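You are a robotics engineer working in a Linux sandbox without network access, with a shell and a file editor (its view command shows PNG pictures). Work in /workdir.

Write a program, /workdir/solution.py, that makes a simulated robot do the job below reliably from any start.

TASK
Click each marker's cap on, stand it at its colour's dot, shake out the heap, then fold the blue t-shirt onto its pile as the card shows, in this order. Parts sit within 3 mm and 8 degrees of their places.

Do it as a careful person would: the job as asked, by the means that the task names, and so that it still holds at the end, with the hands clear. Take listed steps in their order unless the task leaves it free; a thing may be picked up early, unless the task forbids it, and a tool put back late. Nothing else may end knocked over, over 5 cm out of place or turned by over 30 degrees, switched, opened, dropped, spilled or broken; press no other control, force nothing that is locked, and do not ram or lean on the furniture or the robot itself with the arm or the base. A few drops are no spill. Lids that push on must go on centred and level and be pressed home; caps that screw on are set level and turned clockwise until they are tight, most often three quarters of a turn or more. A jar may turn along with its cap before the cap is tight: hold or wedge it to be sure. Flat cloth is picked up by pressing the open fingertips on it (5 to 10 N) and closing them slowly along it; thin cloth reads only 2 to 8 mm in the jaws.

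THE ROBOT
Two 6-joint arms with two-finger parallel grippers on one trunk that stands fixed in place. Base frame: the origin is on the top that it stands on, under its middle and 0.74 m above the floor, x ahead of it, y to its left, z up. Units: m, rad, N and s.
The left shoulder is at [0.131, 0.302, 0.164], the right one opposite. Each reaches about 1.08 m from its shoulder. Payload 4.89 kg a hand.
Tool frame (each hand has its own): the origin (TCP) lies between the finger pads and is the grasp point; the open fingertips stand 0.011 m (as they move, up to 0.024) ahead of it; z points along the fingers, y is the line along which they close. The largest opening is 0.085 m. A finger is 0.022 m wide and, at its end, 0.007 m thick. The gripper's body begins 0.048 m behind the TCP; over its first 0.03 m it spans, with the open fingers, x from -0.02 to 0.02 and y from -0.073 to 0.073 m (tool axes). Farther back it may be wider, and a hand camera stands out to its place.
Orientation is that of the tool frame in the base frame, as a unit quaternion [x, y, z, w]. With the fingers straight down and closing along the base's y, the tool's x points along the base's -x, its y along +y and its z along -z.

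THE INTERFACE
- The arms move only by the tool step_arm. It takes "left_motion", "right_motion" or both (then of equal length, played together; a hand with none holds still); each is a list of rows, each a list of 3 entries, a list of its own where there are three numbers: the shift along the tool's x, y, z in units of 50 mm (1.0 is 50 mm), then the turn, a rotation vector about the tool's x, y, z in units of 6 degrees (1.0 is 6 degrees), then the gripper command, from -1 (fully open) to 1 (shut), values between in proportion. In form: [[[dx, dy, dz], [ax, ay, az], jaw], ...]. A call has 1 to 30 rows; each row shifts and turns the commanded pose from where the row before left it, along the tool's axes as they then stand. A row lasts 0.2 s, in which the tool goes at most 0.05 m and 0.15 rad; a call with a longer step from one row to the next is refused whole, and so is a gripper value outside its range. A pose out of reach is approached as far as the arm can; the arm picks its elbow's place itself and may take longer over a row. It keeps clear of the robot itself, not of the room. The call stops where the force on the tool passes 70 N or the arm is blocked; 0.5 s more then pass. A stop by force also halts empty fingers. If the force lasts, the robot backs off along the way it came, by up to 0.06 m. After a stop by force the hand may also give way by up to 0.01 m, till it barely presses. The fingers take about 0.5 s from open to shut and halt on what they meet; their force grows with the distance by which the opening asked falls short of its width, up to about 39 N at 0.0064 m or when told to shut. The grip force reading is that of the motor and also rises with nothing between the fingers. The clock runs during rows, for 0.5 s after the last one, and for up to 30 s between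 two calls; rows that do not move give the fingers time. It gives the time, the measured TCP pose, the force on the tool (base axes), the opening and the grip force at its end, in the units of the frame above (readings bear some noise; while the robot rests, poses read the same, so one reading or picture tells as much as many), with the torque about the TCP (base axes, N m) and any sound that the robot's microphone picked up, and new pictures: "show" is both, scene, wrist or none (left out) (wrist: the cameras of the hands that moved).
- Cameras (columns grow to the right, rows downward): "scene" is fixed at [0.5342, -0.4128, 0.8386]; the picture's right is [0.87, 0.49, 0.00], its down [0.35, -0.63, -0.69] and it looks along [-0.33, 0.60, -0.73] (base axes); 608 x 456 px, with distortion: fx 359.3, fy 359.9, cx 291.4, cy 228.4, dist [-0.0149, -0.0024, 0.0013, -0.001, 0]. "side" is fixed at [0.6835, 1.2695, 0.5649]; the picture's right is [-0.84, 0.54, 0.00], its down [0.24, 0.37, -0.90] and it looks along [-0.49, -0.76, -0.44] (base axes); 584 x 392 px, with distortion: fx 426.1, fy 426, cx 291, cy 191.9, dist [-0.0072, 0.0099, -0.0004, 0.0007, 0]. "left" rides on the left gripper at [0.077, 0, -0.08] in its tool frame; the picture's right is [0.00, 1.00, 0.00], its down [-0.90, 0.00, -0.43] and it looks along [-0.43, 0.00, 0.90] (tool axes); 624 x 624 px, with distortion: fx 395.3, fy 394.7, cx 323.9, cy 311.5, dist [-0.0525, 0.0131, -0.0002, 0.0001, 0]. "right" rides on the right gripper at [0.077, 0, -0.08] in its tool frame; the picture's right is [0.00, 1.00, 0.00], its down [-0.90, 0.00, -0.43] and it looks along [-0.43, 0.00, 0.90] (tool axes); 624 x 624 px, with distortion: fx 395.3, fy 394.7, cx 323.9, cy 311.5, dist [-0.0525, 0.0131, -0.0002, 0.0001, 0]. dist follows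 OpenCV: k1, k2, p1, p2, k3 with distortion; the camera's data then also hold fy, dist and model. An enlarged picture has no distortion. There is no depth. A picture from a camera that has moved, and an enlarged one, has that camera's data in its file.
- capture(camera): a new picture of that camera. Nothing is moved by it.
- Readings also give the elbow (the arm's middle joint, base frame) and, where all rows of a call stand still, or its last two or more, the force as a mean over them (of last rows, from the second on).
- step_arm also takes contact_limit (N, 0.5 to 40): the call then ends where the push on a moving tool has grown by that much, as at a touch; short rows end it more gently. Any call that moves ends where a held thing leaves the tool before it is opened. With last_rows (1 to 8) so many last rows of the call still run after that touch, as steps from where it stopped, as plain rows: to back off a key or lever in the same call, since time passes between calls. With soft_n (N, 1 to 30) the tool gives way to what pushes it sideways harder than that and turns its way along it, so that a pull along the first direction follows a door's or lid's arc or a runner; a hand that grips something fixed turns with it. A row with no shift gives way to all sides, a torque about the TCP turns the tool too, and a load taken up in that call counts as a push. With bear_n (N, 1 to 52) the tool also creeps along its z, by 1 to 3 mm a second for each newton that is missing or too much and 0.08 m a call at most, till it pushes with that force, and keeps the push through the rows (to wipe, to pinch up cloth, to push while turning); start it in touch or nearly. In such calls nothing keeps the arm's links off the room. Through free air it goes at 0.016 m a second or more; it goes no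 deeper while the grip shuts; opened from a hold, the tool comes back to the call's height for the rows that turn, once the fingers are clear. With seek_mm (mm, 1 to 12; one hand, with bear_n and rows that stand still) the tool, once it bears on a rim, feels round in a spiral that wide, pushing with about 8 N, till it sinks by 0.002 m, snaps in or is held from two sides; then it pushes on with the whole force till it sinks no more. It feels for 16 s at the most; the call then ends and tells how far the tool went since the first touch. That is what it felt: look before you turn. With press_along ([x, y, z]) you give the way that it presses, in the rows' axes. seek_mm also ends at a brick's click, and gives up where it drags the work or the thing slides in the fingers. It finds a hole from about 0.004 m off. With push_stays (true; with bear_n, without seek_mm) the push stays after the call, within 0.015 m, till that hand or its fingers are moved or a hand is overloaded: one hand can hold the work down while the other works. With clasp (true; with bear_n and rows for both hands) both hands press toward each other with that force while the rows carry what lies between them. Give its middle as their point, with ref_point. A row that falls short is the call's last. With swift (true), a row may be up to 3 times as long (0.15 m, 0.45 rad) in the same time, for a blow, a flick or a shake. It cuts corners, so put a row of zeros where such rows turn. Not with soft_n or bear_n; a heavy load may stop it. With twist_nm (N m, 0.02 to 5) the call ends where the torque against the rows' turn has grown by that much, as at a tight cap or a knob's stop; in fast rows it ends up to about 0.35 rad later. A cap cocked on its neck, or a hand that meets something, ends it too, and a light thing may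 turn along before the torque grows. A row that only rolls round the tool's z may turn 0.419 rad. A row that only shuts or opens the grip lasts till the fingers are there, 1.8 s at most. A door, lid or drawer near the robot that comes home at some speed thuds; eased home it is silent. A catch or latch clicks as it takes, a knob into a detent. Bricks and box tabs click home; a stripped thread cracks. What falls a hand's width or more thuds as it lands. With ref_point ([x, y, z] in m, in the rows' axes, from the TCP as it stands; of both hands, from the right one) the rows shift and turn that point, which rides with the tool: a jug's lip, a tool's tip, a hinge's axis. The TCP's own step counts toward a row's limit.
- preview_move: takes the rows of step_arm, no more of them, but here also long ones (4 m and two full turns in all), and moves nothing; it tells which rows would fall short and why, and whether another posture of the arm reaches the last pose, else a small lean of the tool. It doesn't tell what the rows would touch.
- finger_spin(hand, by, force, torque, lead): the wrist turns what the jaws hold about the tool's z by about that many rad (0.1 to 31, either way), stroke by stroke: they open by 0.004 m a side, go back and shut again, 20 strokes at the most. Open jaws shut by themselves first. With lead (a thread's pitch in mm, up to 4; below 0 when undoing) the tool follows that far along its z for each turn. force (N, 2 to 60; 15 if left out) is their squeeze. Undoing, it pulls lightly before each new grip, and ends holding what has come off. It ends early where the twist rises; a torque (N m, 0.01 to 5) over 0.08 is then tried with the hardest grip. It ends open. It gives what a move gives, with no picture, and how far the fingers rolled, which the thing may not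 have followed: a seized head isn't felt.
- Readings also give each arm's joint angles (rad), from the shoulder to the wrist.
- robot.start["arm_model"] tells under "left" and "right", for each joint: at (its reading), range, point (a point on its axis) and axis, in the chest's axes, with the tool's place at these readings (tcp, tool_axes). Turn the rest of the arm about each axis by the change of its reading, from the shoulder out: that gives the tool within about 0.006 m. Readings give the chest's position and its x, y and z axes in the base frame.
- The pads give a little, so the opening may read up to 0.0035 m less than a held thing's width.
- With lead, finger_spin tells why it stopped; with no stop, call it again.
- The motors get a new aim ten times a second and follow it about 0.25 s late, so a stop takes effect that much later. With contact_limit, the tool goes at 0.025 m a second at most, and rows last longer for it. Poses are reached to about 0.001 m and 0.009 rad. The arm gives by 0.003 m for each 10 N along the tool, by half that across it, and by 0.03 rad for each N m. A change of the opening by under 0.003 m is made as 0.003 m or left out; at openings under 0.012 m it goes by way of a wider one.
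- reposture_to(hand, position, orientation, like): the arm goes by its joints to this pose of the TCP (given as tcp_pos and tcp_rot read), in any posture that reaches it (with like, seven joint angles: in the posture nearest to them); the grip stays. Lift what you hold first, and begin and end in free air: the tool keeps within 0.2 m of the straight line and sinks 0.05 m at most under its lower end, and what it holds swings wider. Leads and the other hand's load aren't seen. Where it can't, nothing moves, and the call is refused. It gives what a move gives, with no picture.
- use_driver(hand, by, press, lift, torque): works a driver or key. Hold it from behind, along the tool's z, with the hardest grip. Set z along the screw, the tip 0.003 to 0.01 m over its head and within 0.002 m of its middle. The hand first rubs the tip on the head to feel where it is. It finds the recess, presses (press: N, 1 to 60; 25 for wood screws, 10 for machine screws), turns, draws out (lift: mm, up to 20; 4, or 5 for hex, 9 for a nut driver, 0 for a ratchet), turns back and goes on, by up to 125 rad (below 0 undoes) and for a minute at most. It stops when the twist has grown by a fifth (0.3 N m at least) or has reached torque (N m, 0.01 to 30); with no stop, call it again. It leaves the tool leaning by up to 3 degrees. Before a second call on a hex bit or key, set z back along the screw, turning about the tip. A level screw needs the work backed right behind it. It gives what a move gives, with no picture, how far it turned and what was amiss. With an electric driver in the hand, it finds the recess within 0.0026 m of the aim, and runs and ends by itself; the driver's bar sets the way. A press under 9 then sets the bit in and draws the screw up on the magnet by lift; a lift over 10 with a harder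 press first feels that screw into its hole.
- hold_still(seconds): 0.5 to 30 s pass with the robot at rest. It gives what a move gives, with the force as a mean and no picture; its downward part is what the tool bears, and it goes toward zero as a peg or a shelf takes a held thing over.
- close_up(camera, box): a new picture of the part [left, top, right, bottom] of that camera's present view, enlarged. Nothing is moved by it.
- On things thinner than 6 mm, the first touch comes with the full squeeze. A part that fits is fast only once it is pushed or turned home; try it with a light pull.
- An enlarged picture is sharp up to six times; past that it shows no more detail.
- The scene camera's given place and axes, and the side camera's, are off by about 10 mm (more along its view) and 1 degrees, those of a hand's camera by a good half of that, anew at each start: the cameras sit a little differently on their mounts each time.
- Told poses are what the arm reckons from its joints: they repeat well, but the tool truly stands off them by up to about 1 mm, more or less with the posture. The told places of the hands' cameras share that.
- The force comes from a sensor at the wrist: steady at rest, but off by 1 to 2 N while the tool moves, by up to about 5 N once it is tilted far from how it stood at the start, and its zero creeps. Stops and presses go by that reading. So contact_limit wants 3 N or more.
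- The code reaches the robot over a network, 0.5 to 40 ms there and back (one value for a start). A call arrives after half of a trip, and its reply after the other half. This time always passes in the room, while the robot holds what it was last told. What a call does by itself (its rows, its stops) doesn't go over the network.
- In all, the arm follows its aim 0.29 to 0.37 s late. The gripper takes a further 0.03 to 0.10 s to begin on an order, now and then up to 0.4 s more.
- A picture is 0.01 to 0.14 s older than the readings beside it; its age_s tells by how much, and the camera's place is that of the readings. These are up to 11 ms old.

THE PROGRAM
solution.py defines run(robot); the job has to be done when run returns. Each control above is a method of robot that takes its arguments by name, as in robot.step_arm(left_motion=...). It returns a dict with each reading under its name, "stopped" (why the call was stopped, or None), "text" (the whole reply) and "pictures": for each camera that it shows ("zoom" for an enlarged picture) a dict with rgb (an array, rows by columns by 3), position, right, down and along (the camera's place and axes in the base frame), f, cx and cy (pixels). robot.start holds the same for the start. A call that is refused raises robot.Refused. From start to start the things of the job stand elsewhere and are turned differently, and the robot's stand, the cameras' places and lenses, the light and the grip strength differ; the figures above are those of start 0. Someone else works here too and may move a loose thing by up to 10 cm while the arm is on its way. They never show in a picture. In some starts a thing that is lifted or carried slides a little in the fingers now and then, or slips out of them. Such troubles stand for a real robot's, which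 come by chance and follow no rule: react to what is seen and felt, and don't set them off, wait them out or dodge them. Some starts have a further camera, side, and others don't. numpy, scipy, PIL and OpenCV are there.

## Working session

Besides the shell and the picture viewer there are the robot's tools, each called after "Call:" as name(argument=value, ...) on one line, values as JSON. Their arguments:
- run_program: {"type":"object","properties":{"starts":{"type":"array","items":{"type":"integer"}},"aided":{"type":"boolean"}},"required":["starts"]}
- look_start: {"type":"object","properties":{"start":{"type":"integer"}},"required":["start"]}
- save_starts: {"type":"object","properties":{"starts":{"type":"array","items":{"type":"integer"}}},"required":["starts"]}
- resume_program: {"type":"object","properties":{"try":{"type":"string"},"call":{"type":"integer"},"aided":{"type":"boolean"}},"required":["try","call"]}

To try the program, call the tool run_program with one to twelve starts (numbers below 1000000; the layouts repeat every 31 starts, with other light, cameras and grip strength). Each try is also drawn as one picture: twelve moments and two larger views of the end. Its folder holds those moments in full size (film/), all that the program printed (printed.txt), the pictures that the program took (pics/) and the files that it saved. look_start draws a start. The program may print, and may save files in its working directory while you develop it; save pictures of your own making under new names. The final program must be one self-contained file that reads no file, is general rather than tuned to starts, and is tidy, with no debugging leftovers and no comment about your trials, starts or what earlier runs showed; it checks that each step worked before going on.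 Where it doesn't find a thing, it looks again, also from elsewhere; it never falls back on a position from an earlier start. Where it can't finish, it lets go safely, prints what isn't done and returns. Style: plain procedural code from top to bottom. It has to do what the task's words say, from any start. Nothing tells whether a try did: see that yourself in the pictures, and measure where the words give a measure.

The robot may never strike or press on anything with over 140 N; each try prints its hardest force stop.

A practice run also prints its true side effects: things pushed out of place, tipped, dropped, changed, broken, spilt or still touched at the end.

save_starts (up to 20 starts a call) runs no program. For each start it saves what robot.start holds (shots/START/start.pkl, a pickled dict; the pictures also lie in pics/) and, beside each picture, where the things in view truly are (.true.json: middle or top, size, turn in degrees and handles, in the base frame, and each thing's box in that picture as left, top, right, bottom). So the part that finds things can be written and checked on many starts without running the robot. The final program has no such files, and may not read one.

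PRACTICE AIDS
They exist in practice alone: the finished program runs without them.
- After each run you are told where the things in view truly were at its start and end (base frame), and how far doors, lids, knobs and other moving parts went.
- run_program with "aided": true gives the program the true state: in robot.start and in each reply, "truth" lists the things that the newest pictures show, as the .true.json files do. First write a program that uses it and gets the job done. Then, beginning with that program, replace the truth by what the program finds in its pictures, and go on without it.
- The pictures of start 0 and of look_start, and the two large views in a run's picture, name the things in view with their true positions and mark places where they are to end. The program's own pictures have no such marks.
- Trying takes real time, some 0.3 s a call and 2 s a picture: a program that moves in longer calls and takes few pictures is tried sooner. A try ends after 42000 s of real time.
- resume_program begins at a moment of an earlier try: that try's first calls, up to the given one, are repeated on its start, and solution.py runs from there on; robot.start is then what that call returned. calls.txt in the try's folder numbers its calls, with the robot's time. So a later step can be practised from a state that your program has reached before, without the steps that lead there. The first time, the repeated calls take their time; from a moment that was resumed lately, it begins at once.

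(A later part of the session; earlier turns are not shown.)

```bash
cd /workdir && grep -v "truth " runs/077_start77/log.txt | cut -c1-200 | sed -n 28,95p; sed -n 60,183p src/dbg.py; cat src/rods.py
```

```text
meeting 0.02235880060450817 [0.866 0.5   0.   ] [ 0.351 -0.614 -0.707] [-0.559  0.468 -0.685]
short by 0.0371 0.7330127018922192
heard  1 0.0371
   ## step_arm the right tool went since the first touch: [-0.0268, -0.0106, -0.0037] 
felt 0.0091 [-3.78   2.31  -3.078] 163.1
short by 0.009 1.2160254037844385
heard  5 0.01
   ## step_arm the right tool went since the first touch: [-0.0008, -0.0004, 0.0002] 
felt 0.0101 [-6.749  0.109 -3.278] 181.8
short by 0.0101 0.5732050807568878
heard  1 0.0101
[no click] t=182.8 wall=245 | l [0.269, -0.136, 0.098] F[2.8, 1.4, 5.0] w0.0187 | r [0.37, -0.104, 0.095] F[0.2, 0.8, -2.3] w0.0184
meeting 0.014133908644069264 [ 0.5   -0.866  0.   ] [ 0.611  0.356 -0.707] [-0.468 -0.559 -0.685]
short by 0.0273 -0.647372055837118
heard  -1 0.0273
   ## step_arm the right tool went since the first touch: [-0.001, 0.0015, 0.0009] 
felt 0.026 [-1.499  1.254  1.222] 215.9
short by 0.0261 -0.3875644347017866
heard  0 0.0261
[no click] t=216.9 wall=296 | l [0.294, -0.055, 0.096] F[1.6, 3.0, 2.6] w0.0187 | r [0.371, -0.139, 0.099] F[-3.2, -1.4, 0.5] w0.0184
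Setback: the yellow cap doesn't click on.
STUCK the yellow cap doesn't click on ['click_cap'] 221.3
laid [ 0.15  -0.1    0.019] [1. 0. 0.] [0.    0.001 0.002]
laid [ 0.45  -0.14   0.019] [0. 1. 0.] [0. 0. 0.]
[survey] t=271.4 wall=360 | l [0.341, 0.719, 0.321] F[-0.5, 0.8, -0.6] w0.0331 | r [0.261, -0.213, 0.185] F[0.4, 0.3, -1.2] w0.0848
survey 4 
   ('red', 'capped') [ 0.339 -0.118  0.018] [-0.01  1.    0.  ] 0.0005 True 
   ('yellow', 'marker') [ 0.45  -0.14   0.017] [-0.009  1.     0.   ] 0.0008 True 
   ('yellow', 'cap') [ 0.143 -0.1    0.018] [ 1.     0.008 -0.   ] 0.0003 True 
   ('green', 'cap') [ 0.215 -0.193  0.018] [-0.996  0.085  0.   ] 0.0004 True 
   ('green', 'marker') [ 0.286 -0.136  0.017] [-0.004  1.     0.   ] 0.0007 True 
   ('purple', 'marker') [ 0.396 -0.136  0.017] [-0.003  1.     0.   ] 0.0007 True 
   ('purple', 'cap') [ 0.121 -0.237  0.009] [0.898 0.439 0.   ] 0.0006 True
block [0.03  0.014 0.118 0.181] 0.00018354399941555855
pick right yellow cap moved [0. 0. 0.] z [ 0.  0. -1.] x [-1.    -0.008  0.   ] 0.0345 286.4
[lifted] t=291.8 wall=378 | l [0.341, 0.719, 0.321] F[-0.2, 0.4, -0.4] w0.0331 | r [0.144, -0.1, 0.11] F[0.1, 0.0, 0.1] w0.0184
[mouth] t=291.8 wall=378 | l [0.341, 0.719, 0.321] F[-0.2, 0.4, -0.4] w0.0331 | r [0.144, -0.1, 0.11] F[0.1, 0.0, 0.1] w0.0184
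mouth near
pick left yellow marker moved [0. 0. 0.] z [ 0.  0. -1.] x [-0.009  1.     0.   ] 0.0345 299.1
[lifted] t=305.6 wall=395 | l [0.45, -0.157, 0.11] F[-1.0, 0.5, -0.4] w0.0187 | r [0.401, -0.299, 0.09] F[-0.9, -0.1, -0.5] w0.0184
meeting 0.01770285145276434 [0.866 0.5   0.   ] [ 0.352 -0.613 -0.707] [-0.355  0.611 -0.707]
short by 0.0008 2.4052558883257653
   ## step_arm heard: snap 
heard snap 19 -0.0007
laid [ 0.45  -0.119  0.019] [0. 1. 0.] [ 0.     0.    -0.001]
pick right green cap moved [0. 0. 0.] z [ 0.  0. -1.] x [-0.085 -0.996  0.   ] 0.058 341.1
[lifted] t=346.8 wall=440 | l [0.362, 0.58, 0.091] F[-0.5, 0.4, -0.2] w0.0324 | r [0.215, -0.188, 0.107] F[0.1, 0.7, -0.2] w0.0000
Setback: a cap or marker isn't in the fingers.
STUCK a cap or marker isn't in the fingers ['click_cap', 'move_into_the_open', 'pick', 'check_hold'] 346.8
[survey] t=364.0 wall=456 | l [0.34, 0.72, 0.321] F[-0.5, -0.1, 0.2] w0.0353 | r [0.252, -0.2, 0.189] F[0.7, 0.2, -1.4] w0.0848
survey 4 
   ('red', 'capped') [ 0.339 -0.118  0.018] [0.009 1.    0.   ] 0.0005 True 
   ('yellow', 'capped') [ 0.45  -0.118  0.018] [0. 1. 0.] 0.0007 True 
   ('green', 'cap') [ 0.246 -0.143  0.018] [0.019 1.    0.   ] 0.0007 True 
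   ('green', 'marker') [ 0.286 -0.136  0.017] [-0.004  1.     0.   ] 0.0007 True 
   ('purple', 'marker') [ 0.396 -0.136  0.017] [-0.002  1.     0.   ] 0.0007 True 
   ('purple', 'cap') [ 0.121 -0.237  0.009] [0.899 0.438 0.   ] 0.0005 True
block [-0.002 -0.043 -0.022 -0.101] 0.0002841521809647807
pick right green cap moved [0. 0. 0.] z [ 0.  0. -1.] x [0.019 1.    0.   ] 0.0345 378.8
[lifted] t=384.2 wall=473 | l [0.34, 0.72, 0.321] F[-0.6, 0.1, 0.0] w0.0353 | r [0.246, -0.144, 0.109] F[-0.1, 0.4, -0.1] w0.0187
[mouth] t=384.2 wall=474 | l [0.34, 0.72, 0.321] F[-0.6, 0.1, 0.0] w0.0353 | r [0.246, -0.144, 0.109] F[-0.1, 0.4, -0.1] w0.0187
mouth away
pick left green marker moved [0. 0. 0.] z [ 0.  0. -1.] x [ 0.004 -1.     0.   ] 0.0345 393.9
[lifted] t=400.4 wall=493 | l [0.285, -0.154, 0.11] F[-0.4, -0.1, 0.0] w0.0187 | r [0.401, -0.299, 0.089] F[-0.9, -0.3, -0.6] w0.0187
meeting 0.019233497044576765 [-0.5   -0.866  0.   ] [-0.614  0.35  -0.707] [ 0.001  0.002 -1.   ]
short by 0.0143 0.023205080756887552
heard  0 0.0143
   ## step_arm the right tool went since the first touch: [0.0006, 0.0014, 0.0002] 
    return v


def fake_markers():
    for colour in COLOURS:
        S["rods"][colour, "standing"] = dict(kind="standing", colour=colour, length=0.142, centre=at(S["dots"][colour] - 0.0283 * X, 0.088), axis=Z)


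def quick_setup():
    if _LOG:
        set_up_cameras()
    else:
        T = {t["name"]: t for t in S["robot"].start["truth"]}
        S["shift"] = at(np.array(T["class board"]["centre"][:2]) - [0.285, -0.002], 0)
        S["table"] = np.array([[-0.33, -0.63], [0.52, 0.80]]) + S["shift"][:2]
        S["dots"] = {c: vec(0.1475, 0.048 + 0.04 * k, 0.049) + S["shift"] for k, c in enumerate(COLOURS)}
        park("left"); park("right")
    fake_markers()


def keep(tag, views):
    _count[0] += 1
    t = TRUTH[0]
    say(tag)
    if t:
        print("   truth", tag, {k: v for k, v in t.items() if k not in ("name", "box", "centre")})
    if _LOG:
        _pickle.dump(dict(views=views, v=views and views[0], truth=t, shift=S["shift"], mount=S["mount"], poses={h: pose(h) for h in HANDS}), open(f"v{_count[0]:02d}_{tag}.pkl", "wb"))


def resume_setup(path):
    d = _pickle.load(open("/workdir/runs/" + path, "rb"))
    S["shift"] = d["shift"]
    S["table"] = np.array([[-0.33, -0.63], [0.52, 0.80]]) + S["shift"][:2]
    for v in d["views"]:
        place, axes = v["told"]
        S["mount"][v["hand"]] = np.r_[axes.T @ (v["place"] - place), cv2.Rodrigues(axes.T @ v["axes"])[0].ravel()]
    S["mount"].update(d.get("mount", {}))
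    S["dots"] = {c: vec(0.1475, 0.048 + 0.04 * k, 0.049) + S["shift"] for k, c in enumerate(COLOURS)}
    fake_markers()
    pretend_slid()
    for h in HANDS:
        S["jaw"][h] = 1.0 if opening(h) < 0.012 else jaw_of(opening(h))


def pretend_slid():
    S["block moved"] = -Y * max(0, S["shift"][1] - 0.01 - S["shift"][0] / 3)
    for rod in S["rods"].values():
        rod["centre"] = rod["centre"] + S["block moved"]


_FILM = []


def film(tag, cams=HANDS, box=(130, 190, 520, 580)):
    if not _LOG or not cams:
        return
    for c in sorted(cams, key=str):
        if c in HANDS:
            im = S["robot"].capture(camera=c)["pictures"][c]["rgb"][box[1]:box[3], box[0]:box[2]]
        else:
            im = S["robot"].close_up(camera=c[0], box=list(c[1]))["pictures"]["zoom"]["rgb"]
        im = cv2.resize(np.ascontiguousarray(im[:, :, ::-1]), (260, 260), interpolation=cv2.INTER_AREA)
        cv2.putText(im, f"{tag} {c[0]}"[:30], (3, 14), 0, 0.45, (0, 255, 255), 1)
        _FILM.append(im)
    n = 6
    rows = _FILM + [np.zeros_like(_FILM[0])] * (-len(_FILM) % n)
    cv2.imwrite("sheet.png", np.vstack([np.hstack(rows[i:i + n]) for i in range(0, len(rows), n)]))


RUN = int(_re.search(r"runs/(\d+)", _os.getcwd()).group(1)) if _m else int(_os.environ.get("RUN", 0))


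def old_map(path, z=0.003):
    resume_setup(path)
    return cloth_map(_pickle.load(open("/workdir/runs/" + path, "rb"))["views"], z)


def guarded(f):
    try:
        f()
    except Exception as e:
        import traceback
        print("CRASH", traceback.format_exc()[-700:])
        say("end")


def truth(tag, hand="left"):
    snap(hand)
    t = TRUTH[0]
    print("   truth", tag, *(f"{h[0]} {tip_of(h)} {lean_of(h).round()}" for h in HANDS), *([t["own_corners"][:2], t["neck"], t["top_z"]] if t else []))


def oblique():
    approach({"right": lookout("right", vec(0.35, 0.081, 0.06) + S["shift"], 0.36, (100, 120, 80), ASIDE, (65, 55))})
    v = snap("right")
    if _LOG:
        cv2.imwrite("oblique.png", v["rgb"][:, :, ::-1])


def more_views(tag):
    views = []
    for heading, tilt in [(180, 25), (150, 12), (105, 25)]:
        approach({"right": lookout("right", vec(0.35, 0.081, 0.06) + S["shift"], 0.33, (heading, heading + 15), ASIDE, (tilt, tilt + 10))})
        views.append(glance("right", False))
    keep(tag, views)


def failed(e):
    import traceback
    print("STUCK", e, [f.name for f in traceback.extract_tb(e.__traceback__)][1:], S["last"]["time"])


def true_rods(tag):
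    r = S["robot"].capture(camera="scene")
    print("   true", tag, *[f"{t['name']} {t['centre']} {t.get('tilt')}" for t in r.get("truth") or [] if "marker" in t["name"]], sep=" | ")


V = {}


def prepare():
    S["dice"] = np.random.default_rng(START)
    V.update(stroke=[(0.075, 0.0, 0.028), (0.075, 0.004, 0.044)][START % 2], time=330)


LENGTHS = {"cap": 0.042, "marker": 0.100, "capped": 0.142}
RADIUS = 0.0091
COMPASS = np.array([flat(k * math.pi / 12)[:2] for k in range(24)]).T


def ends(rod):
    return rod["centre"] - rod["axis"] * rod["length"] / 2, rod["centre"] + rod["axis"] * rod["length"] / 2


def outline_miss(v, blob, a, b):
    """By how many pixels the patch reaches past the outline of a rod from a to b, in each direction."""
    axis = unit(b - a)
    miss = (blob @ COMPASS).max(0) - (project(v, np.vstack([ring(a, axis, RADIUS), ring(b, axis, RADIUS)])) @ COMPASS).max(0)
    return miss - 0.8 * np.clip(miss.mean(), -2.0, 0.5)


def fit_rod(sights, middle, axis, length):
    """The lying or standing rod whose outline best matches the patches in these views, and the miss that is left, in metres."""
    def rod(x):
        return {"centre": x[:3], "axis": spin(Z, x[3]) @ axis, "length": x[4] if axis[2] == 0 else length}

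    def misses(x):
        return np.concatenate([outline_miss(v, blob, *ends(rod(x))) * np.linalg.norm(middle - v["place"]) / v["lens"][0, 0] for v, blob in sights])

    fit = least_squares(misses, np.r_[middle, 0, length], x_scale=[0.01, 0.01, 0.01, 0.3, 0.01], max_nfev=25)
    return dict(rod(fit.x), miss=np.sqrt(np.mean(fit.fun ** 2)))


def hull_of(pixels):
    return cv2.convexHull(pixels.astype(np.int32))[:, 0].astype(float)


def hulls(v, colour):
    """The outlines of the patches of that colour; also of close pairs of them, since glare may split a patch."""
    whole = [hull_of(b) for b in blobs(v, colour) if b.min() > 1 and b.max() < len(v["rgb"]) - 2]
    pairs = [(a, b, hull_of(np.vstack([a, b]))) for a, b in itertools.combinations(whole, 2)]
    return whole + [pair[2] for pair in pairs if np.dot([cv2.contourArea(np.float32(h)) for h in pair], [1, 1, -0.65]) > 0]


def guess(v, hull, z):
    points = on_level(v, hull, z)
    (x, y), sides, angle = cv2.minAreaRect((points[:, :2] * 1000).astype(np.float32))
    return vec(x, y, z * 1000) / 1000, flat((angle + 90 * (sides[1] > sides[0])) * DEG), max(sides) / 1000, min(sides) / 1000


def find_rods(views, colours):
    """Caps, markers and capped markers that lie about, by colour and kind; a marker's axis points to its tip."""
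    rods = {}
    for colour, level in itertools.product(colours, (0.018, 0.056)):
        seen = [(v, h, *guess(v, h, level)) for v in views for h in hulls(v, colour)]
        seen = [s for s in seen if 0.016 < s[4] < 0.18 and 0.012 < s[5] < 0.04]
        for first, second in itertools.combinations(seen, 2):
            middle, axis, length = first[2:5]
            if unit(middle - first[0]["place"]) @ unit(middle - second[0]["place"]) > 0.98:
                continue
            if np.linalg.norm(middle - second[2]) > 0.025 or abs(length - second[4]) > 0.04:
                continue
            tries = [(middle, axis, length - 0.004)] + [(middle + 0.012 * Z, -Z, LENGTHS["cap"])] * (length < 0.06)
            rod = min((fit_rod([first[:2], second[:2]], *t) for t in tries), key=lambda r: r["miss"] + 0.1 * max(0, 0.036 - r["length"]))
            kind, floor = min(LENGTHS, key=lambda k: abs(LENGTHS[k] - rod["length"])), floor_under(rod["centre"])
            raised = rod["centre"][2] - floor - (rod["length"] / 2 if rod["axis"][2] else 0.008 if kind == "marker" else 0.009)
            rod["miss"] += 0.1 * abs(LENGTHS[kind] - rod["length"]) + 0.0007 * (floor > 0.03) + 0.05 * min(abs(raised), 0.008)
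            if rod["miss"] < rods.get((colour, kind), {"miss": 0.0022})["miss"] and -0.01 < raised < 0.022:
                rod.update(colour=colour, kind=kind, length=LENGTHS[kind], level=bool(abs(raised) < (0.004 if kind == "cap" else 0.007)))
                sight = first[0]["place"] + second[0]["place"] - 2 * rod["centre"]
                rods[colour, kind] = dict(rod, centre=rod["centre"] - raised * rod["level"] * sight / sight[2])
    return {key: dict(rod, axis=rod["axis"] * tip_side(rod, views)) for key, rod in rods.items()}


def tip_side(rod, views):
    """1 if the rod's axis points to a marker's white neck, or to the seam between its faceted barrel and its round cap; else -1."""
    def likeness(v, way):
        if rod["kind"] == "marker":
            return (0.05 + np.hypot(*chroma(sample(v, rod["centre"] + np.linspace(0.054, 0.066, 7)[:, None] * way))).mean()) ** -3
        girdle = ring(rod["centre"] + 0.029 * way, way, RADIUS, 32)
        girdle = girdle[(girdle - girdle.mean(0)) @ unit(v["place"] - rod["centre"]) > 0.004]
        change = sum(np.sign(step) * np.log(sample(v, girdle + step / 1000 * way) + 20).sum(1) for step in (-7, -5, -3, 3, 5, 7))
        return np.abs(np.diff(change)).sum()

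    clear = [v for v in views if rod["kind"] != "cap" and tinted(sample(v, np.linspace(*ends(rod), 24)[3:-3]), rod["colour"]).mean() > 0.6]
    return max((1, -1), key=lambda side: sum([likeness(v, side * rod["axis"]) for v in clear], 0.001) * (3 + side * rod["axis"][1]))


def floor_under(p):
    return max([0.0] + [high[2] for low, high in boxes()[[0, 3, 4]] if (low[:2] - 0.002 < p[:2]).all() and (p[:2] < high[:2] + 0.002).all()])


def refit(v, rod):
    """The rod's place in one more view, or None if it isn't there."""
    def placed(x):
        return dict(rod, centre=rod["centre"] + at(x, 0), axis=spin(Z, x[2]) @ rod["axis"])

    scale, best = np.linalg.norm(rod["centre"] - v["place"]) / v["lens"][0, 0], (0.002 if rod["level"] else 0.003, None)
    for hull in hulls(v, rod["colour"]):
        offset = guess(v, hull, rod["centre"][2])[0] - rod["centre"]
        if np.linalg.norm(offset) < 0.02:
            fit = least_squares(lambda x: outline_miss(v, hull, *ends(placed(x))) * scale, at(offset, 0), x_scale=[0.01, 0.01, 0.3], max_nfev=25)
            unmoved = "miss" in rod and np.linalg.norm(fit.x * [1, 1, 0.02]) < 0.006
            best = min(best, (np.sqrt(np.mean(fit.fun ** 2)), rod if unmoved else placed(fit.x)), key=lambda b: b[0])
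    return best[1]
```

```bash
cd /workdir && grep -n "t=8[4-6][0-9]\|  8[4-6][0-9]\.\| 8[4-6][0-9]\.[0-9]" runs/077_start77/calls.txt | cut -c1-250 | head -30; head -3 runs/077_start77/calls.txt | cut -c1-300; ls runs/077_start77/film; cat drym.py | head -80
```

```text
382:382 840.6 s step_arm
383:383 842.4 s step_arm
384:384 843.4 s step_arm
385:385 844.8 s step_arm
386:386 845.8 s step_arm
387:387 850.4 s step_arm
388:388 850.4 s capture
389:389 853.2 s step_arm
390:390 854.0 s step_arm
391:391 858.8 s step_arm
392:392 859.9 s step_arm
393:393 863.1 s step_arm
394:394 864.5 s step_arm
395:395 866.6 s step_arm
1 1.2 s step_arm
2 2.6 s step_arm
3 2.6 s capture
00_0s.png
01_57s.png
02_105s.png
03_163s.png
04_283s.png
05_458s.png
06_706s.png
07_916s.png
08_1160s.png
09_1376s.png
10_1704s.png
11_2071s.png
import sys, os, numpy as np, traceback, time, math
from fake import Fake
np.set_printoptions(precision=3,suppress=True,linewidth=200)
AX={(8,'purple'):(0.03,1,0),(25,'purple'):(-0.844,0.536,0),(21,'purple'):(0.867,-0.499,0),(9,'yellow'):(0,1,0),(5,'purple'):(1,0.1,0),(15,'purple'):(1,0,0),(16,'purple'):(1,-0.1,0),(23,'purple'):(1,0,0),(26,'purple'):(1,0,0)}
def patch(G,f,seed):
    S=G['S']; T={t['name']:t for t in f.start['truth']}; rng=np.random.default_rng(seed)
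    sh=np.round((np.array(T["red marker"]["centre"]) - [0.34, -0.121, 0.017]) / 0.05) * 0.05
    world={}
    for k,c in enumerate(G['COLOURS']):
        world[c,'marker']=dict(colour=c,kind='marker',length=0.1,level=True,miss=0,centre=np.array(T[c+' marker']['centre'])-[0,0.016,0],axis=G['Y'].copy())
        t=T.get(c+' marker cap')
        a=-G['Z'] if t['tilt']==0 else G['unit'](AX[seed%31,c]) if (seed%31,c) in AX else G['flat'](rng.uniform(0,6.28))
        world[c,'cap']=dict(colour=c,kind='cap',length=0.042,miss=0,level=t['tilt'] in (0,90,91),centre=np.array(t['centre']),axis=a)
    def setup():
        S['dots']={c:np.array([0.1475,0.048+0.04*k,0.049])+sh for k,c in enumerate(G['COLOURS'])}
        G['place_room'](G['dots_middle']())
        G['park']('left'); G['park']('right')
    def find(views,colours):
        world.update(S['rods'])
        return {k:r for k,r in world.items() if k[0] in colours and (k[1]=='capped' or (k[0],'capped') not in world)}
    def block(): S['block moved']=G['at'](G['dots_middle']()-[0.1475,0.108,0]-S['shift'],0)
    drag=G['drag_out']
    def drag2(rod):
        drag(rod); p,R=G['pose']('right'); tip=G['tip_of']('right')+0.045*R[:,2]
        world[rod['colour'],rod['kind']]=dict(rod,centre=G['at'](rod['centre']+0.07*G['unit'](G['at'](tip-rod['centre'],0)),rod['centre'][2]))
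    G.update(set_up_cameras=setup,find_rods=find,refit=lambda v,rod: rod,mouth_side=lambda cap: rng.choice([1,-1]),find_block=block,find_dots=lambda v:{},drag_out=drag2)
    G['tinted']=lambda rgb,c: np.ones(len(rgb))
    step=f.step_arm
    f.step_arm=lambda **k: dict(step(**k),heard='snap')
if __name__=='__main__':
  for n in sys.argv[1:]:
    os.environ['START']=n
    G={}
    exec(open('solution.py').read(),G)
    f=Fake(int(n)%31,G); patch(G,f,int(n))
    print('!! start',n); t=time.time()
    try: G['run'](f)
    except Exception as e: print('!!',repr(e),[l.split('line')[1] for l in traceback.format_exc().splitlines() if 'File' in l][1:])
    print('!! time',f.r['time'],round(time.time()-t))
```

```bash
cd /workdir && cat src/cloth.py src/shirt.py
```

```text
FILM = set()  #D
LAYER = 0.0008
LEANS = np.array([(heading, tilt) for heading in range(0, 360, 20) for tilt in (-30, -15, 0, 15, 30, 45, 58)], float)


def fingers_at(point, R, width=0.0):
    """The tool's place at which the lowest edge of the fingertips is at the point."""
    return np.array(point, float) - R[..., 2] * tip_ahead(width) + R[..., 0] * 0.011 * np.clip(R[..., 2:, 0] / 0.25, -1, 1)


def tip_of(hand):
    p, R = pose(hand)
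    return p - fingers_at(np.zeros(3), R, opening(hand))


def lean_of(hand):
    R = pose(hand)[1]
    return np.array([math.atan2(-R[0, 1], R[1, 1]) / DEG + 180, math.asin(R[2, 0]) / DEG])


def options(hand, point, leans, sway):
    """The poses with these leans that bring the fingertips to the point and leave the arm room."""
    R = sway @ Rot.from_euler("ZY", leans * [1, -1], degrees=True).as_matrix() @ tool()
    p = fingers_at(point, R)
    roll, margin, spheres = arm(hand, p, R)
    table = {"p": p, "R": R, "roll": roll, "spheres": spheres, "free": gaps(margin, spheres), "lean": leans}
    return {key: column[table["free"] > 0.003] for key, column in table.items()}


def cramp(gap):
    return (np.maximum(0.03 - gap, 0) / 0.012) ** 4


def plan(given, closing=None, slant=0.0, spacing=0.09):
    """Legs of tool poses that take each hand's fingertips along its track, with room for both arms. A track's points are (x, y, z)
    or (x, y, z, degrees by which the hand has turned). The hands go on from where they are; or, given the ways in which their fingers
    should close at the second point, they begin at the first."""
    tracks = {h: np.array([np.r_[point, 0][:4] for point in [tip_of(h)] * (closing is None) + list(t)]) for h, t in given.items()}
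    lengths = np.max([np.linalg.norm(np.diff(t, axis=0) * [1, 1, 1, 0.002], axis=1) for t in tracks.values()], axis=0)
    marks = np.r_[0, np.cumsum(np.maximum(np.ceil(lengths / spacing), 1))].astype(int)
    points = {h: np.transpose([np.interp(np.arange(marks[-1] + 1), marks, column) for column in t.T]) for h, t in tracks.items()}
    stages, total = [], 0
    for k in range(marks[-1] + 1):
        stage, cost = {}, {}
        for hand in HANDS:
            if hand not in tracks or (k == 0 and closing is None):
                p, R = pose(hand)
                roll, _, spheres = arm(hand, p[None], R[None])
                stage[hand] = {"p": p[None], "R": R[None], "roll": roll, "spheres": spheres, "free": np.ones(1), "lean": lean_of(hand)[None], "turned": 0}
            else:
                first = lean_of(hand)[0] if closing is None else math.atan2(closing[hand][1], closing[hand][0]) / DEG + 90
                sway = spin(np.cross(Z, closing[hand]), slant) if closing and k <= marks[1] else np.eye(3)
                stage[hand] = options(hand, points[hand][k, :3], LEANS + [first + points[hand][k, 3], 0], sway) | {"turned": points[hand][k, 3]}
            if not len(stage[hand]["p"]):
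                raise Stuck("an arm can't reach the shirt")
            cost[hand] = cramp(stage[hand]["free"]) + 0.3 * (stage[hand]["lean"][:, 1] / 30) ** 2
            if hand in tracks and k > 0:
                cost[hand] = cost[hand] + 8 * np.sin((stage[hand]["lean"][:, 0] - first - points[hand][k, 3]) * DEG) ** 2
            if k == marks[1] and hand in (closing or ()):
                cost[hand] = cost[hand] + 2 * (stage[hand]["lean"][:, 1] / 30) ** 2 + 20 * np.cross(stage[hand]["R"][:, :, 1], closing[hand])[:, 2] ** 2
        gap = np.array([apart(spheres, stage["right"]["spheres"]) for spheres in stage["left"]["spheres"]])
        here = cost["left"][:, None] + cost["right"] + cramp(gap) + 1e6 * (gap < 0.003) * (k > 0 or closing is not None)
        for hand in HANDS * (k > 0):
            now, before = stage[hand], stages[-1][hand]
            change = np.abs((now["lean"] - before["lean"][:, None] - [now["turned"] - before["turned"], 0] + 180) % 360 - 180) / [20, 15]
            jump = (change.max(-1) > 1.6) | (np.abs(now["roll"] - before["roll"][:, None]) > 2)
            ways = total[:, None, :] + (2 * (change ** 2).sum(-1) + 1e6 * jump)[:, :, None]
            now["from"], total = ways.argmin(0).T, ways.min(0).T
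        total = total + here
        stages.append(stage)
    i, j = np.unravel_index(total.argmin(), total.shape)
    poses = []
    for stage in stages[::-1]:
        poses.insert(0, {h: (stage[h]["p"][n], stage[h]["R"][n]) for h, n in zip(HANDS, (i, j))})
        if "from" in stage["left"]:
            j = stage["right"]["from"][i, j]
            i = stage["left"]["from"][j, i]
    between = [arm(h, *stacked([q for a, b in zip(poses, poses[1:]) for q in line(a[h], b[h], 3)]))[2] for h in HANDS]
    if spacing > 0.04 and (total.min() >= 1e6 or apart(*between).min() < 0.003):
        return plan(given, closing, slant, 0.03)
    if total.min() >= 1e6:
        raise Stuck("the arms have no room for a move with the shirt")
    S["plan cost"] = total.min()  #D
    return [[{h: stop[h] for h in tracks} for stop in poses[a:b]] for a, b in zip(np.r_[0, marks[:-1] + 1], marks + 1)][closing is None:]


def follow(legs, step=0.048, **kw):
    """Plays planned legs with the shirt in hand."""
    reply = go(*sum(legs, []), step=step, **kw)
    if any(opening(h) < LAYER for h in legs[0][0]):
        raise Stuck("the shirt slipped out of the fingers")
    return reply


def stroked(track, stroke):
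    """The track with two more points: to stroke the edge flat once it is let go, and to rise from it."""
    end = np.r_[track[-1], 0][:4]
    return list(track) + [end + np.r_[stroke, 0], end + np.r_[stroke + 0.07 * Z, 0]]


def lay(legs, step, width=0.028):
    """Carries the shirt along all but the last two legs, opens the fingers and goes on along those."""
    *carry, stroke, rise = legs
    follow(carry, step)
    film("over", FILM)  #D
    opened = {h: (0.7 * p + 0.3 * stroke[-1][h][0], R, width) for h, (p, R) in carry[-1][-1].items()}
    go(opened | {"rows": 3}, stroke[-1] | {"step": 0.012}, *rise)


def press(poses, width, push):
    """Lowers the open fingertips to these poses and presses them on the cloth."""
    go(*({h: (p + 0.011 / R[2, 2] * R[:, 2] + above * Z, R, width) for h, (p, R) in poses.items()} | {"step": step} for above, step in [(0.016, 0.035), (0, 0.009)]))
    unloaded, short = {h: force(h) for h in poses}, list(poses)
    for _ in range(3):
        go({h: pose(h) for h in short} | {"rows": 3}, bear_n=push)
        print("press", *[f"{h[0]} {(unloaded[h] - force(h)) @ pose(h)[1][:, 2]:.1f} {tip_of(h)[2]:.4f}" for h in short])  #D
        short = [h for h in short if (unloaded[h] - force(h)) @ pose(h)[1][:, 2] < 0.55 * push]
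        if not short:
            break


def slide(moves):
    """Presses on the cloth and draws it along the table; each hand has its spot, its shift and the way along which its fingers stand."""
    hover, down, _ = plan({h: [spot + 0.07 * Z, spot, spot + shift] for h, (spot, shift, _) in moves.items()}, {h: way for h, (_, _, way) in moves.items()})
    approach({h: (p, R, 0.02) for h, (p, R) in hover[0].items()})
    press(down[-1], 0.02, 7)
    go({h: (pose(h)[0] + shift, pose(h)[1]) for h, (_, shift, _) in moves.items()}, step=0.008, bear_n=7)
    say("slide " + " ".join(f"{h[0]}{lean_of(h).round()} {moves[h][1][:2]}" for h in moves))  #D
    release(0.02, moves)


def gather(poses, width):
    """Presses the fingertips on the cloth and closes them along it."""
    press(poses, width, 10)
    go(*({h: (*pose(h), gap) for h in poses} for gap in np.r_[np.linspace(width, 0.015, 4)[1:], 0, 0]), bear_n=10)


def sweep_up(poses, width, closing):
    """Pins a thick edge with the inner fingers while the outer ones skim along and sweep it up; for that the hands lean more as they close."""
    def closed_to(gap, above=0.0):
        lean, stop = min(0.0098 / (gap + 0.007), 0.27), {}
        for hand, (p, R) in poses.items():
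            out = closing[hand]
            tips = p - fingers_at(np.zeros(3), R) - (width - gap) / 2 * out + (above + (gap / 2 + 0.007) * lean) * Z
            R = spin(np.cross(Z, out), lean + R[2, 1] * np.sign(R[:, 1] @ out)) @ R
            stop[hand] = fingers_at(tips, R, gap), R, gap * (gap > 0.01)
        return stop

    go(closed_to(width, 0.025), closed_to(width) | {"step": 0.009})
    say("on")  #D
    film("on", FILM & set(closing))  #D
    go(*map(closed_to, np.r_[np.linspace(width, 0.015, 8)[1:], 0.007, 0.007]), bear_n=10)
    film("took", FILM & set(closing))  #D


def pinch(tracks, closing, width=0.028, layers=2):
    """Pinches so many layers at the cloth's edge, at the first point of each hand's track, and farther in if it gets too few.
    The fingers close along the given ways out of the cloth. Gives the legs that are planned from there on."""
    hover, down, *legs = plan({h: [t[0] + 0.07 * Z] + t for h, t in tracks.items()}, closing, (layers > 2) * layers / 60)
    approach({h: (p, R, width) for h, (p, R) in hover[0].items()})
    for farther in (0, 0.004, 0.009):
        poses = {h: (down[-1][h][0] - farther * out, down[-1][h][1]) for h, out in closing.items()}
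        if farther:
            release(0.02, closing)
        if layers > 4:
            sweep_up(poses, width, closing)
        else:
            gather(poses, width + farther)
        say("pinch " + " ".join(f"{h[0]}{lean_of(h).round()}" for h in tracks) + f" cost {S['plan cost']:.0f}")  #D
        closing = {h: out for h, out in closing.items() if opening(h) < (0.65 * layers + 0.4) * LAYER}
        if not closing:
            return legs
    raise Stuck("the fingers didn't get hold of the shirt")


def release(width, hands):
    go({h: (*pose(h), width) for h in hands} | {"rows": 3}, {h: (pose(h)[0] + 0.05 * (tip_of(h)[2] < 0.12) * Z, pose(h)[1]) for h in hands} | {"step": 0.026})


def shake(hands, size, n):
    now = {h: pose(h) for h in hands}
    follow([[{h: (p - Z * down, R) for h, (p, R) in now.items()} for down in [size, 0] * n + [0, 0]]], step=0.14, swift=True)


HALF_WIDTH, NECK, GRIP_LINE = 0.1, 0.476, 0.406
PILE, PILE_HALF = vec(0.35, 0.081, 0.05), np.array([0.122, 0.1075])


def inspect(z=0.003):
    """The shirt on the table, seen by both hands' cameras; None if it isn't there."""
    approach({"left": lookout("left", vec(0.31, 0.53, 0) + S["shift"], 0.62, (270, 300, 240, 330), rest()), "right": (*rest(), OPEN)})
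    views = [glance("left")]
    approach({"left": ASIDE, "right": lookout("right", vec(0.31, 0.38, 0) + S["shift"], 0.48, (100, 120, 80, 140), ASIDE)})
    views.append(glance("right"))
    keep(S.get("tag", "table"), views)  #D
    return cloth_map(views, z)


def pile_view(z, distance, heading, tilt):
    middle = at(PILE + S["shift"] + S["pile moved"], z)
    approach({"left": ASIDE, "right": lookout("right", middle, distance, heading + np.array([0, 20, -20, 40]), ASIDE, (tilt, tilt + 10, tilt + 25))})
    return glance("right", False)


def inspect_pile(z):
    """The pile, and what lies on it, from straight above."""
    views = [pile_view(PILE[2], 0.40, 120, 15)]
    keep("pile" if z > 0.05 else "bare", views)  #D
    m = cloth_map(views, z, (-np.inf, boxes()[0, 1, 1] + 0.03))
    if m is None:
        raise Stuck("the pile isn't found")
    return m


def find_pile():
    """The pile's middle, the way in which its collars point and where its print lies."""
    m = inspect_pile(0.047)
    (x, y), _, angle = cv2.minAreaRect((m["points"] * 1000).astype(np.float32))
    S["pile"], S["print"] = vec(x / 1000, y / 1000, (135 + (angle + 45) % 90) * DEG), find_print(m)
    S["pile moved"] = at(S["pile"] - PILE - S["shift"], 0)
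    print("pile", S["pile moved"], S["pile"][2] / DEG, _, in_shirt(S["pile"], S["print"]))  #D


def pile_top():
    """A grid of points on the top of the pile, in rows from its folds to its collars."""
    views = [pile_view(0.06, 0.33, heading, tilt) for heading, tilt in [(105, 25), (135, 8), (180, 25)]]
    keep("stereo", views)  #D
    grid = on_shirt(S["pile"], *np.mgrid[-0.10:0.10:0.001, -0.08:0.08:0.001])
    return grid + relief(views, grid)[..., None] * Z


def ways(lie):
    """The directions up the shirt and to its right."""
    return flat(lie[2]), flat(lie[2] - math.pi / 2)


def on_table(spot):
    return np.minimum(spot, at(S["table"][1] - 0.012, 0))


def edge_at(m, point, way, depth=0.007):
    """The spot so deep inside the shirt's outline on a line through the point, on the side to which the way leads."""
    points = at(point, 0) + np.arange(-0.06, 0.06, 0.001)[:, None] * way
    inside = np.flatnonzero(read(m, "outside", points) < 0)
    return points[inside.max(initial=0)] - depth * way


def corner_at(m, point, way, within):
    """The point of the shirt near this one that lies farthest along a way."""
    near = m["points"][np.linalg.norm(m["points"] - point[:2], axis=1) < within]
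    if not len(near):
        raise Stuck("the shirt's corner isn't where it should be")
    return at(near[(near @ way[:2]).argmax()], 0)


def end_hold(m, end):
    """A spot just inside this end of the shirt, and the way out from it."""
    out = unit(end - at(m["points"][np.linalg.norm(m["points"] - end[:2], axis=1) < 0.035].mean(0), 0) + 1e-4 * X)
    return on_table(end - 0.008 * out), out


def hem_hold(m, lie, side):
    up, out = ways(lie)[0], side * ways(lie)[1]
    return on_table(edge_at(m, corner_at(m, on_shirt(lie, 0, 0.17 * side), out - up, 0.1) + 0.016 * up, out))


def cuff_hold(m, lie, side, u):
    """A spot on the cuff, so far up the shirt, and the way out from it."""
    out = on_shirt((0, 0, lie[2]), -0.575, 0.818 * side)
    return on_table(edge_at(m, on_shirt(lie, u, side * (0.21 + 0.7 * (u - 0.268))), out)), out


def sleeve_hold(m, lie, side):
    """A spot on the sleeve's upper edge, from which the opposite hem corner hangs lowest, and the way out from it."""
    out = on_shirt((0, 0, lie[2]), 0.84, 0.54 * side)
    return on_table(edge_at(m, on_shirt(lie, 0.385, 0.2 * side), out, 0.01)), out


def clear_of_shoulder(spots):
    """The shift along the table that brings these spots out from under the left shoulder."""
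    return max(0.0, *(0.3 - spot[0] for spot in spots)) * X + 0.05 * Z


def hanging_length():
    """How far the shirt hangs down from the left hand."""
    top = tip_of("left")
    approach({"right": lookout("right", at(top, 0.3), 0.5, (90, 75, 105), None, (80, 70, 60))})
    v = glance("right")
    keep("hang", [v])  #D
    heights, across = np.arange(top[2] - 0.15, 0.03, -0.004), unit(np.cross(top - v["place"], Z))
    grid = at(top, 0) + heights[:, None, None] * Z + np.arange(-0.16, 0.16, 0.004)[:, None] * across
    labels, count = ndimage.label(ndimage.binary_opening(is_blue(warp(v, grid)) & (warp(v, grid, v["hidden"]) == 0), iterations=2))
    if not count:
        raise Stuck("the shirt doesn't hang from the hand")
    return top[2] - heights[(labels == 1 + np.bincount(labels.ravel())[1:].argmax()).any(1)].min()


def over_the_edge(span, z):
    edge, y = S["table"][1, 0], max(0.24, 0.26 + S["shift"][1])
< truncated lines 302-365 >
... 0), (at(front, 0.14), 95, 90, 0), (at(end + 0.33 * out + 0.025 * Y, 0.10), angle, 60, 0),
                                      (at(end + 0.2 * out + 0.015 * Y, 0.06), angle, 25, 0), (at(end + 0.06 * out, 0.035), angle, 8, 0.55), (at(end, 0.007), angle, 0, 1)]:
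        ahead = (0.11 * down - 0.02) * (math.sin(slope * DEG) * Z - math.cos(slope * DEG) * out)
        tracks["right"].append(np.r_[point, along - lie[2] / DEG])
        tracks["left"].append(np.r_[point + (span - 0.012 * down) * unit(0.35 * flat(along * DEG) + ahead), along - lie[2] / DEG + 35 * (side + down)])
    tracks = {h: stroked(track, -0.03 * out) for h, track in tracks.items()}
    legs = pinch(tracks, {"right": side * ways(lie)[1], "left": off_cuff})
    follow(legs[:3])
    shake(HANDS, 0.09, 2)
    lay(legs[3:], 0.048)


def smooth(m, lie):
    """Draws hem corners and shoulders that lie short of their places outward, which takes the pleats out."""
    up, right = ways(lie)
    for side in (1, -1):
        hem, seam, shoulder = np.maximum(read(m, "outside", on_shirt(lie, [0, 0.03, 0.455], np.array([0.14, 0.17, 0.115]) * side)), 0)
        shifts = {"right": seam * side * right - hem * up, "left": 1.1 * shoulder * up}
        ends = {"right": on_table(on_shirt(lie, 0.022, 0.01 + 0.128 * side)), "left": on_table(on_shirt(lie, 0.425, 0.115 * side))}
        if max(hem, seam, shoulder) > 0.008:
            slide({h: (ends[h] - shifts[h], shifts[h], side * right) for h in HANDS})


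def find_heap():
    """A spot by which to lift the shirt from the shelf beside the table, and the way out from it."""
    looks = [(vec(x, 0.95, -0.04) + S["shift"], heading) for x, heading in [(0.02, 200), (0.2, 160), (-0.1, 240)]]
    for _ in range(5):
        target, heading = looks.pop(0)
        approach({"left": lookout("left", target, 0.38, (heading, heading + 30, heading - 30), rest()), "right": (*rest(), OPEN)})
        views = [glance("left")]
        keep("heap", views)  #D
        m = cloth_map(views, -0.03, (S["table"][1, 1], np.inf))
        if m and np.linalg.norm(m["points"].mean(0) - target[:2]) < 0.06:
            out = flat(S["dice"].uniform(188, 197) * DEG)
            return at(edge_at(m, at(m["points"].mean(0), 0) + 0.09 * out, out, 0.008), -0.04), out
        looks.insert(0 if m else len(looks), (at(m["points"].mean(0), -0.04) if m else target, heading))
    raise Stuck("the shirt isn't found")


def any_hold(m, heading):
    """A spot by which to lift the shirt, and the way out from it: its end toward the heading if it lies on the table,
    else its fold on the pile, else the heap's edge."""
    points = m["points"] if m else np.zeros((0, 2))
    clear = np.linalg.norm(points - ARM_BASE[:2] * [1, -1], axis=1) > 0.24
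    free = points[clear & (points[:, 1] > boxes()[0, 1, 1] + 0.035) & (points < S["table"][1] - 0.01).all(1)]
    if len(free) * CELL ** 2 > 0.003:
        return end_hold(m, at(free[(free @ flat(S["dice"].normal(heading, 15) * DEG)[:2]).argmax()], 0))
    if S.get("lifted"):
        top = pile_top().reshape(-1, 3)
        covered = top[top[:, 2] > PILE[2] + 0.005]
        if len(covered) > 0.12 * len(top):
            corner = covered[(covered @ flat(S["pile"][2] - S["dice"].normal(135, 20) * DEG)).argmax()]
            return at(corner, PILE[2] + 0.008), -ways(S["pile"])[0]
    return find_heap()


def fold_side(m, lie, side):
    """Folds this side of the shirt, with its sleeve, onto the back; the inner side comes first. Gives the new map and lie."""
    up, out = ways(lie)[0], side * ways(lie)[1]
    (cuff, off_cuff), tracks = cuff_hold(m, lie, side, 0.33), {}
    for hand, spot, crease, turn, pull, stroke in [("right", hem_hold(m, lie, side), HALF_WIDTH - 0.004, 0, -0.004, -out),
                                                   ("left", cuff, HALF_WIDTH + 0.004, 70 * side, 0.008, off_cuff - 2 * (off_cuff @ out) * out)]:
        flap = side * in_shirt(lie, spot)[1] - crease
        arc = [np.r_[spot - across * flap * out + pull * up + (0.007 * across + high * flap) * Z, turn * across / 2] for across, high in [(1, 0.85), (2, 0)]]
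        tracks[hand] = [spot] + stroked(arc, 0.03 * stroke)
    legs = pinch(tracks, {"right": out, "left": off_cuff})
    if not attempt(lay, legs, 0.025):
        release(0.03, HANDS)
    S["tag"] = "one" if side < 0 else "strip"  #D
    m = inspect(0.005)
    if m is None:
        raise Stuck("the shirt isn't on the table")
    lie, misses = refine(m, lie, np.clip(outline([1, -1])[0], [-1, -HALF_WIDTH], [1, HALF_WIDTH if side > 0 else 1]))
    print("check", side, lie, f"{agreement(misses, 0.008):.2f} {agreement(misses, 0.015):.2f} {np.nanmin(misses):.3f} {np.nanmax(misses):.3f}")  #D
    if agreement(misses, 0.015) < 0.75 + 0.05 * side or np.nanmin(misses) < -0.02:
        raise Stuck("a side's fold isn't straight")
    return m, lie


def look_at_collar(lie):
    """Where the middle of the strip is at the level of its neck, as seen by the hands that hold up its hem."""
    views = sorted((glance(h, False) for h in HANDS), key=lambda v: abs(in_shirt(lie, v["place"])[1]))
    keep("dragged", views)  #D
    m = cloth_map(views, 0.005, (boxes()[0, 1, 1] + 0.005, np.inf))
    seen, miss = find_collar(m, lie) if m else (lie, 1)
    print("collar", in_shirt(lie, on_shirt(seen, NECK, 0)), seen[2] / DEG, miss, TRUTH[0] and in_shirt(lie, TRUTH[0]["neck"]))  #D
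    if miss > 0.004:
        raise Stuck("the collar isn't seen")
    lie = np.r_[on_shirt((*on_shirt(seen, NECK, 0)[:2], lie[2]), -NECK, 0)[:2], lie[2]]
    sides = [in_shirt(lie, edge_at(m, on_shirt(lie, 0.425, s * HALF_WIDTH), s * ways(lie)[1], 0))[1] for s in (-1, 1)]
    print("sides", sides)  #D
    return on_shirt(lie, NECK, np.mean(sides) * (abs(np.ptp(sides) / 2 - HALF_WIDTH) < 0.012))


def fold_hem(m, lie):
    """Draws the strip by its hem corners till its upper half lies across the pile, where both hands reach it, and folds the hem up to the collar.
    It halts on the way to look at the collar against the table. Gives the shirt's lie."""
    (up, out), pile, sides = ways(lie), S["pile"], {"right": -1, "left": 1}
    closing = {h: unit(s * out - up) for h, s in sides.items()}
    spots = {h: corner_at(m, on_shirt(lie, 0, s * HALF_WIDTH), closing[h], 0.06) - 0.012 * closing[h] for h, s in sides.items()}
    skew, across = (spots["left"] - spots["right"]) @ up / 2, {h: in_shirt(lie, spot)[1] for h, spot in spots.items()}

    def lie_at(neck, angle):
        return np.r_[(neck - NECK * flat(angle))[:2], angle]

    def tracks(now, turned, steps):
        return {h: [np.r_[on_shirt(now, u + s * skew * math.cos(2 * yaw * DEG), across[h], z), turned - s * (yaw - steps[0][2])] for u, z, yaw in steps]
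                for h, s in sides.items()}

    halt, top = lie_at(on_shirt(pile, 0, 0.235), pile[2] - 88 * DEG), [(0.14, 0.205, 18), (0.27, 0.235, 45)]
    first = tracks(halt, (halt[2] - lie[2]) / DEG, [(0.35, 0.115, 0), (0.035, 0.12, 0), *top, (0.27, 0.075, 90), (0.27, 0.15, 90), (0.27, 0.075, 90)])
    follow(pinch({h: [spot, at(spot - 0.02 * up, 0.07)] + first[h] for h, spot in spots.items()}, closing, 0.03, 4)[:5], 0.035)
    neck, hem = look_at_collar(halt), on_shirt(halt, 0.035, 0)
    way, reach = unit(neck - hem), (np.linalg.norm(neck - hem) + 0.447) / 2
    drawn = lie_at(neck - way * (in_shirt(pile, neck)[1] - 0.073) / (way @ ways(pile)[1]), math.atan2(way[1], way[0]))
    if abs(in_shirt(pile, on_shirt(drawn, NECK, 0))[0]) > 0.035:
        raise Stuck("the shirt would miss the pile")
    back = tracks(halt, 0, [*top[::-1], (0.035, 0.12, 0)])
    over = tracks(drawn, (drawn[2] - halt[2]) / DEG, [top[1], *top, (0.37, 0.15, 80), (GRIP_LINE + 0.015, 0.075, 90)])
    farther = np.r_[on_shirt(drawn, NECK - reach, 0) - hem, 0]
    lay(plan({h: stroked(back[h][1:] + [back[h][-1] + farther] + over[h][1:], 0.016 * (ways(drawn)[0] + s * ways(drawn)[1])) for h, s in sides.items()}), 0.03)
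    inspect_pile(0.062)  #D
    print("neck off", TRUTH[0] and np.array(in_shirt(drawn, TRUTH[0]["neck"])) - [NECK, 0], drawn[2] / DEG, reach, skew, across)  #D
    return drawn


def turn_onto_pile(lie):
    """Lifts the folded shirt by hem and shoulders together, turns it and lays it face up on the pile, its collar over the others."""
    up, pile, tracks = ways(lie)[0], S["pile"], {}
    turn = (pile[2] - math.pi - lie[2]) / DEG
    for hand, w in (("left", 0.078), ("right", -0.078)):
        spot = on_shirt(lie, GRIP_LINE + 0.042, -w, PILE[2] + 0.001)
        turning = np.r_[on_shirt(pile, -0.07, -0.05, 0.30) + w * flat(lie[2] + (90 + turn / 2) * DEG), turn / 2]
        laying = [np.r_[on_shirt(pile, u, w, PILE[2] + z), turn] for u, z in [(-0.135, 0.24), (-0.135, 0.183), (-0.078, 0.157), (0.001, 0.096), (0.061, 0.021)]]
        tracks[hand] = [spot, at(spot - 0.11 * up, 0.17), at(spot - 0.16 * up, 0.29), turning] + stroked(laying, V["stroke"][0] * ways(pile)[0] + V["stroke"][1] * Z)
    FILM.update(HANDS)  #D
    legs = pinch(tracks, {h: up for h in HANDS}, 0.084, 8)
    follow(legs[:4], 0.035)
    truth("hang")  #D
    lay(legs[4:], 0.025, V["stroke"][2])
    FILM.clear()  #D


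def pat_down(spot):
    """Presses a bulge on the pile flat."""
    hover, down = plan({"right": [spot + 0.05 * Z, at(spot, PILE[2] + 0.006)]}, {"right": ways(S["pile"])[0]})
    approach({"right": (*hover[0]["right"], 0.025)})
    press(down[-1], 0.025, 8)
    release(0.025, ["right"])


def check_pile():
    """Pats bulges down, and makes sure that the shirt covers the pile squarely and smoothly, with its print and collar on top."""
    m = inspect_pile(0.062)
    shown, beyond = find_print(m), (np.abs(in_shirt(S["pile"], m["points"])).max(1) - PILE_HALF).max()
    u, w = in_shirt(S["pile"], m["points"])  #D
    print("on pile", np.array([u.min(), u.max(), w.min(), w.max()]), shown is not None and shown - S["print"])  #D
    oblique()  #D
    if shown is None or np.abs(shown - S["print"]).max() > 0.025 or beyond > 0.02:
        raise Stuck("the shirt doesn't lie face up and square on the pile")
    for pats in (3, 2, 1, 0):
        top = pile_top()
        heights, level = top[..., 2], np.median(top[..., 2])
        print("heights", level, heights.max(), np.unravel_index(heights.argmax(), heights.shape), "low", np.percentile(heights[:-25], 3), "collar", heights[-20:, 50:-50].mean())  #D
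        if heights.max() - level < 0.0135 or not pats:
            break
        pat_down(top[heights == heights.max()][0])
    inspect_pile(0.062)  #D
    if np.percentile(heights[:-25], 3) < PILE[2] or heights.max() - level > 0.02 or heights[-20:, 50:-50].mean() > level:
        raise Stuck("the shirt doesn't lie smoothly on the pile")


def put_shirt_down():
    """Drapes a shirt that is still in hand on the free part of the table."""
    hand = next((h for h in HANDS if S["jaw"][h] == 1 and opening(h) > LAYER / 2 and tip_of(h)[2] > 0.07), None)
    release(0.03, [h for h in HANDS if h != hand])
    if hand:
        middle = vec(S["table"][1, 0] - 0.15, 0.33 + 0.7 * max(S["shift"][1], 0), 0)
        end = middle + (0.3 if hand == "left" else 0.03) * flat(105 * DEG)
        attempt(approach, {"right": (*rest(), OPEN)} if hand == "left" else {"left": ASIDE})
        for z in (0.58, 0.48, 0.38, 0.25):
            if attempt(lambda: go(*sum(plan({hand: [at(tip_of(hand), max(tip_of(hand)[2], z - 0.15)), at(middle, z), at(end, 0.06)]}), []))):
                return
        travel(hand, at(middle, 0.2), pose(hand)[1])


def flatness(m):
    """The shirt's lie, the share of its outline that is where it belongs if it lies spread face down, and the widest miss."""
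    edge, out = outline([1, -1])
    lie, misses = match(m, edge, out)
    misses = misses[~np.isnan(misses) & (on_shirt(lie, *edge.T)[:, :2] < S["table"][1] + 0.015).all(1)]
    face_down = find_print(m) is None and abs(lie[2] / DEG - 100) < 15
    return lie, face_down * (np.abs(misses) < 0.01).sum() / max(len(misses), 100), misses.max(initial=0)


def lately(done, *steps):
    """The last of the steps that were done, as far back as they were of these kinds."""
    return list(itertools.takewhile(lambda step: step in steps, done[::-1]))


def next_steps(m, done):
    """The steps that would bring the shirt on, the best first, from how it lies and from what was done; each comes with what it has to know."""
    if m:
        lie, share, widest = flatness(m)
        print("open", lie, best_lie(), f"{share:.2f} print {9.0 * (find_print(m) is not None)}", *[f"| {s} {l[2] / DEG:.0f} {agreement(e, 0.013):.2f}" for s in (1, -1) for l, e in [match(m, *side_piece(s))]])  #D
        if share > max(0.85, 0.91 - 0.01 * done.count(spread)):
            yield fold, m, lie
        if share > 0.58 + 0.15 * len(lately(done, smooth)) and widest < 0.07:
            yield smooth, m, lie
        for side in (1, -1) * (lately(done, spread, smooth, fold).count(spread) < 5):
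            lie, misses = match(m, *side_piece(side))
            if agreement(misses, 0.013) > 0.73 - 0.05 * side and 77 < lie[2] / DEG < 116:
                yield spread, m, lie, side
        lie, misses, side = max(((*match(m, *side_piece(side), range(0, 360, 5)), side) for side in (1, -1)), key=lambda found: agreement(found[1], 0.013))
        print("any", side, lie, agreement(misses, 0.013))  #D
        if agreement(misses, 0.013) > 0.75:
            yield shake_out, *sleeve_hold(m, lie, side)


def fold(m, lie):
    for side in (-1, 1):
        m, lie = fold_side(m, lie, side)
    neck, miss = find_collar(m, lie)
    if miss < 0.0028 and abs(in_shirt(lie, on_shirt(neck, NECK, 0))[1]) > 0.018:
        raise Stuck("the collar isn't in the middle")
    find_pile()
    turn_onto_pile(fold_hem(m, lie))
    check_pile()


def fold_shirt():
    """Shakes the heap out, spreads the shirt and folds it; after each step it looks at what the shirt needs next.
    A step that has left the shirt as it was isn't tried again."""
    find_pile()
    m, done, in_vain, began = None, [], [], S["last"]["time"]
    while S["last"]["time"] < began + V["time"] and len(in_vain) < 12:
        try:
            before, m = m, inspect() if in_vain else None
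            if bool(m) != bool(before) or m and (m["body"] ^ before["body"]).sum() * CELL ** 2 > 0.0015:
                in_vain = []
            untried = (found for found in next_steps(m, done) if found[0] not in in_vain)
            step, *facts = next(untried, None) or (shake_out, *any_hold(m, 295 if done[-1:] == [shake_out] else 50))
            done, in_vain = done + [step], in_vain + [step]
            S["tag"] = {shake_out: "diag", spread: "flat", smooth: "flatter", fold: "x"}[step]  #D
            step(*facts)
            if step is fold:
                return
        except Stuck as trouble:
            print(f"Setback: {trouble}.")
            failed(trouble)  #D
            S["tag"] = "stuck"  #D
            in_vain.append(None)
            attempt(put_shirt_down)
            attempt(release, 0.04, HANDS)
    raise Stuck("the shirt isn't folded")
```

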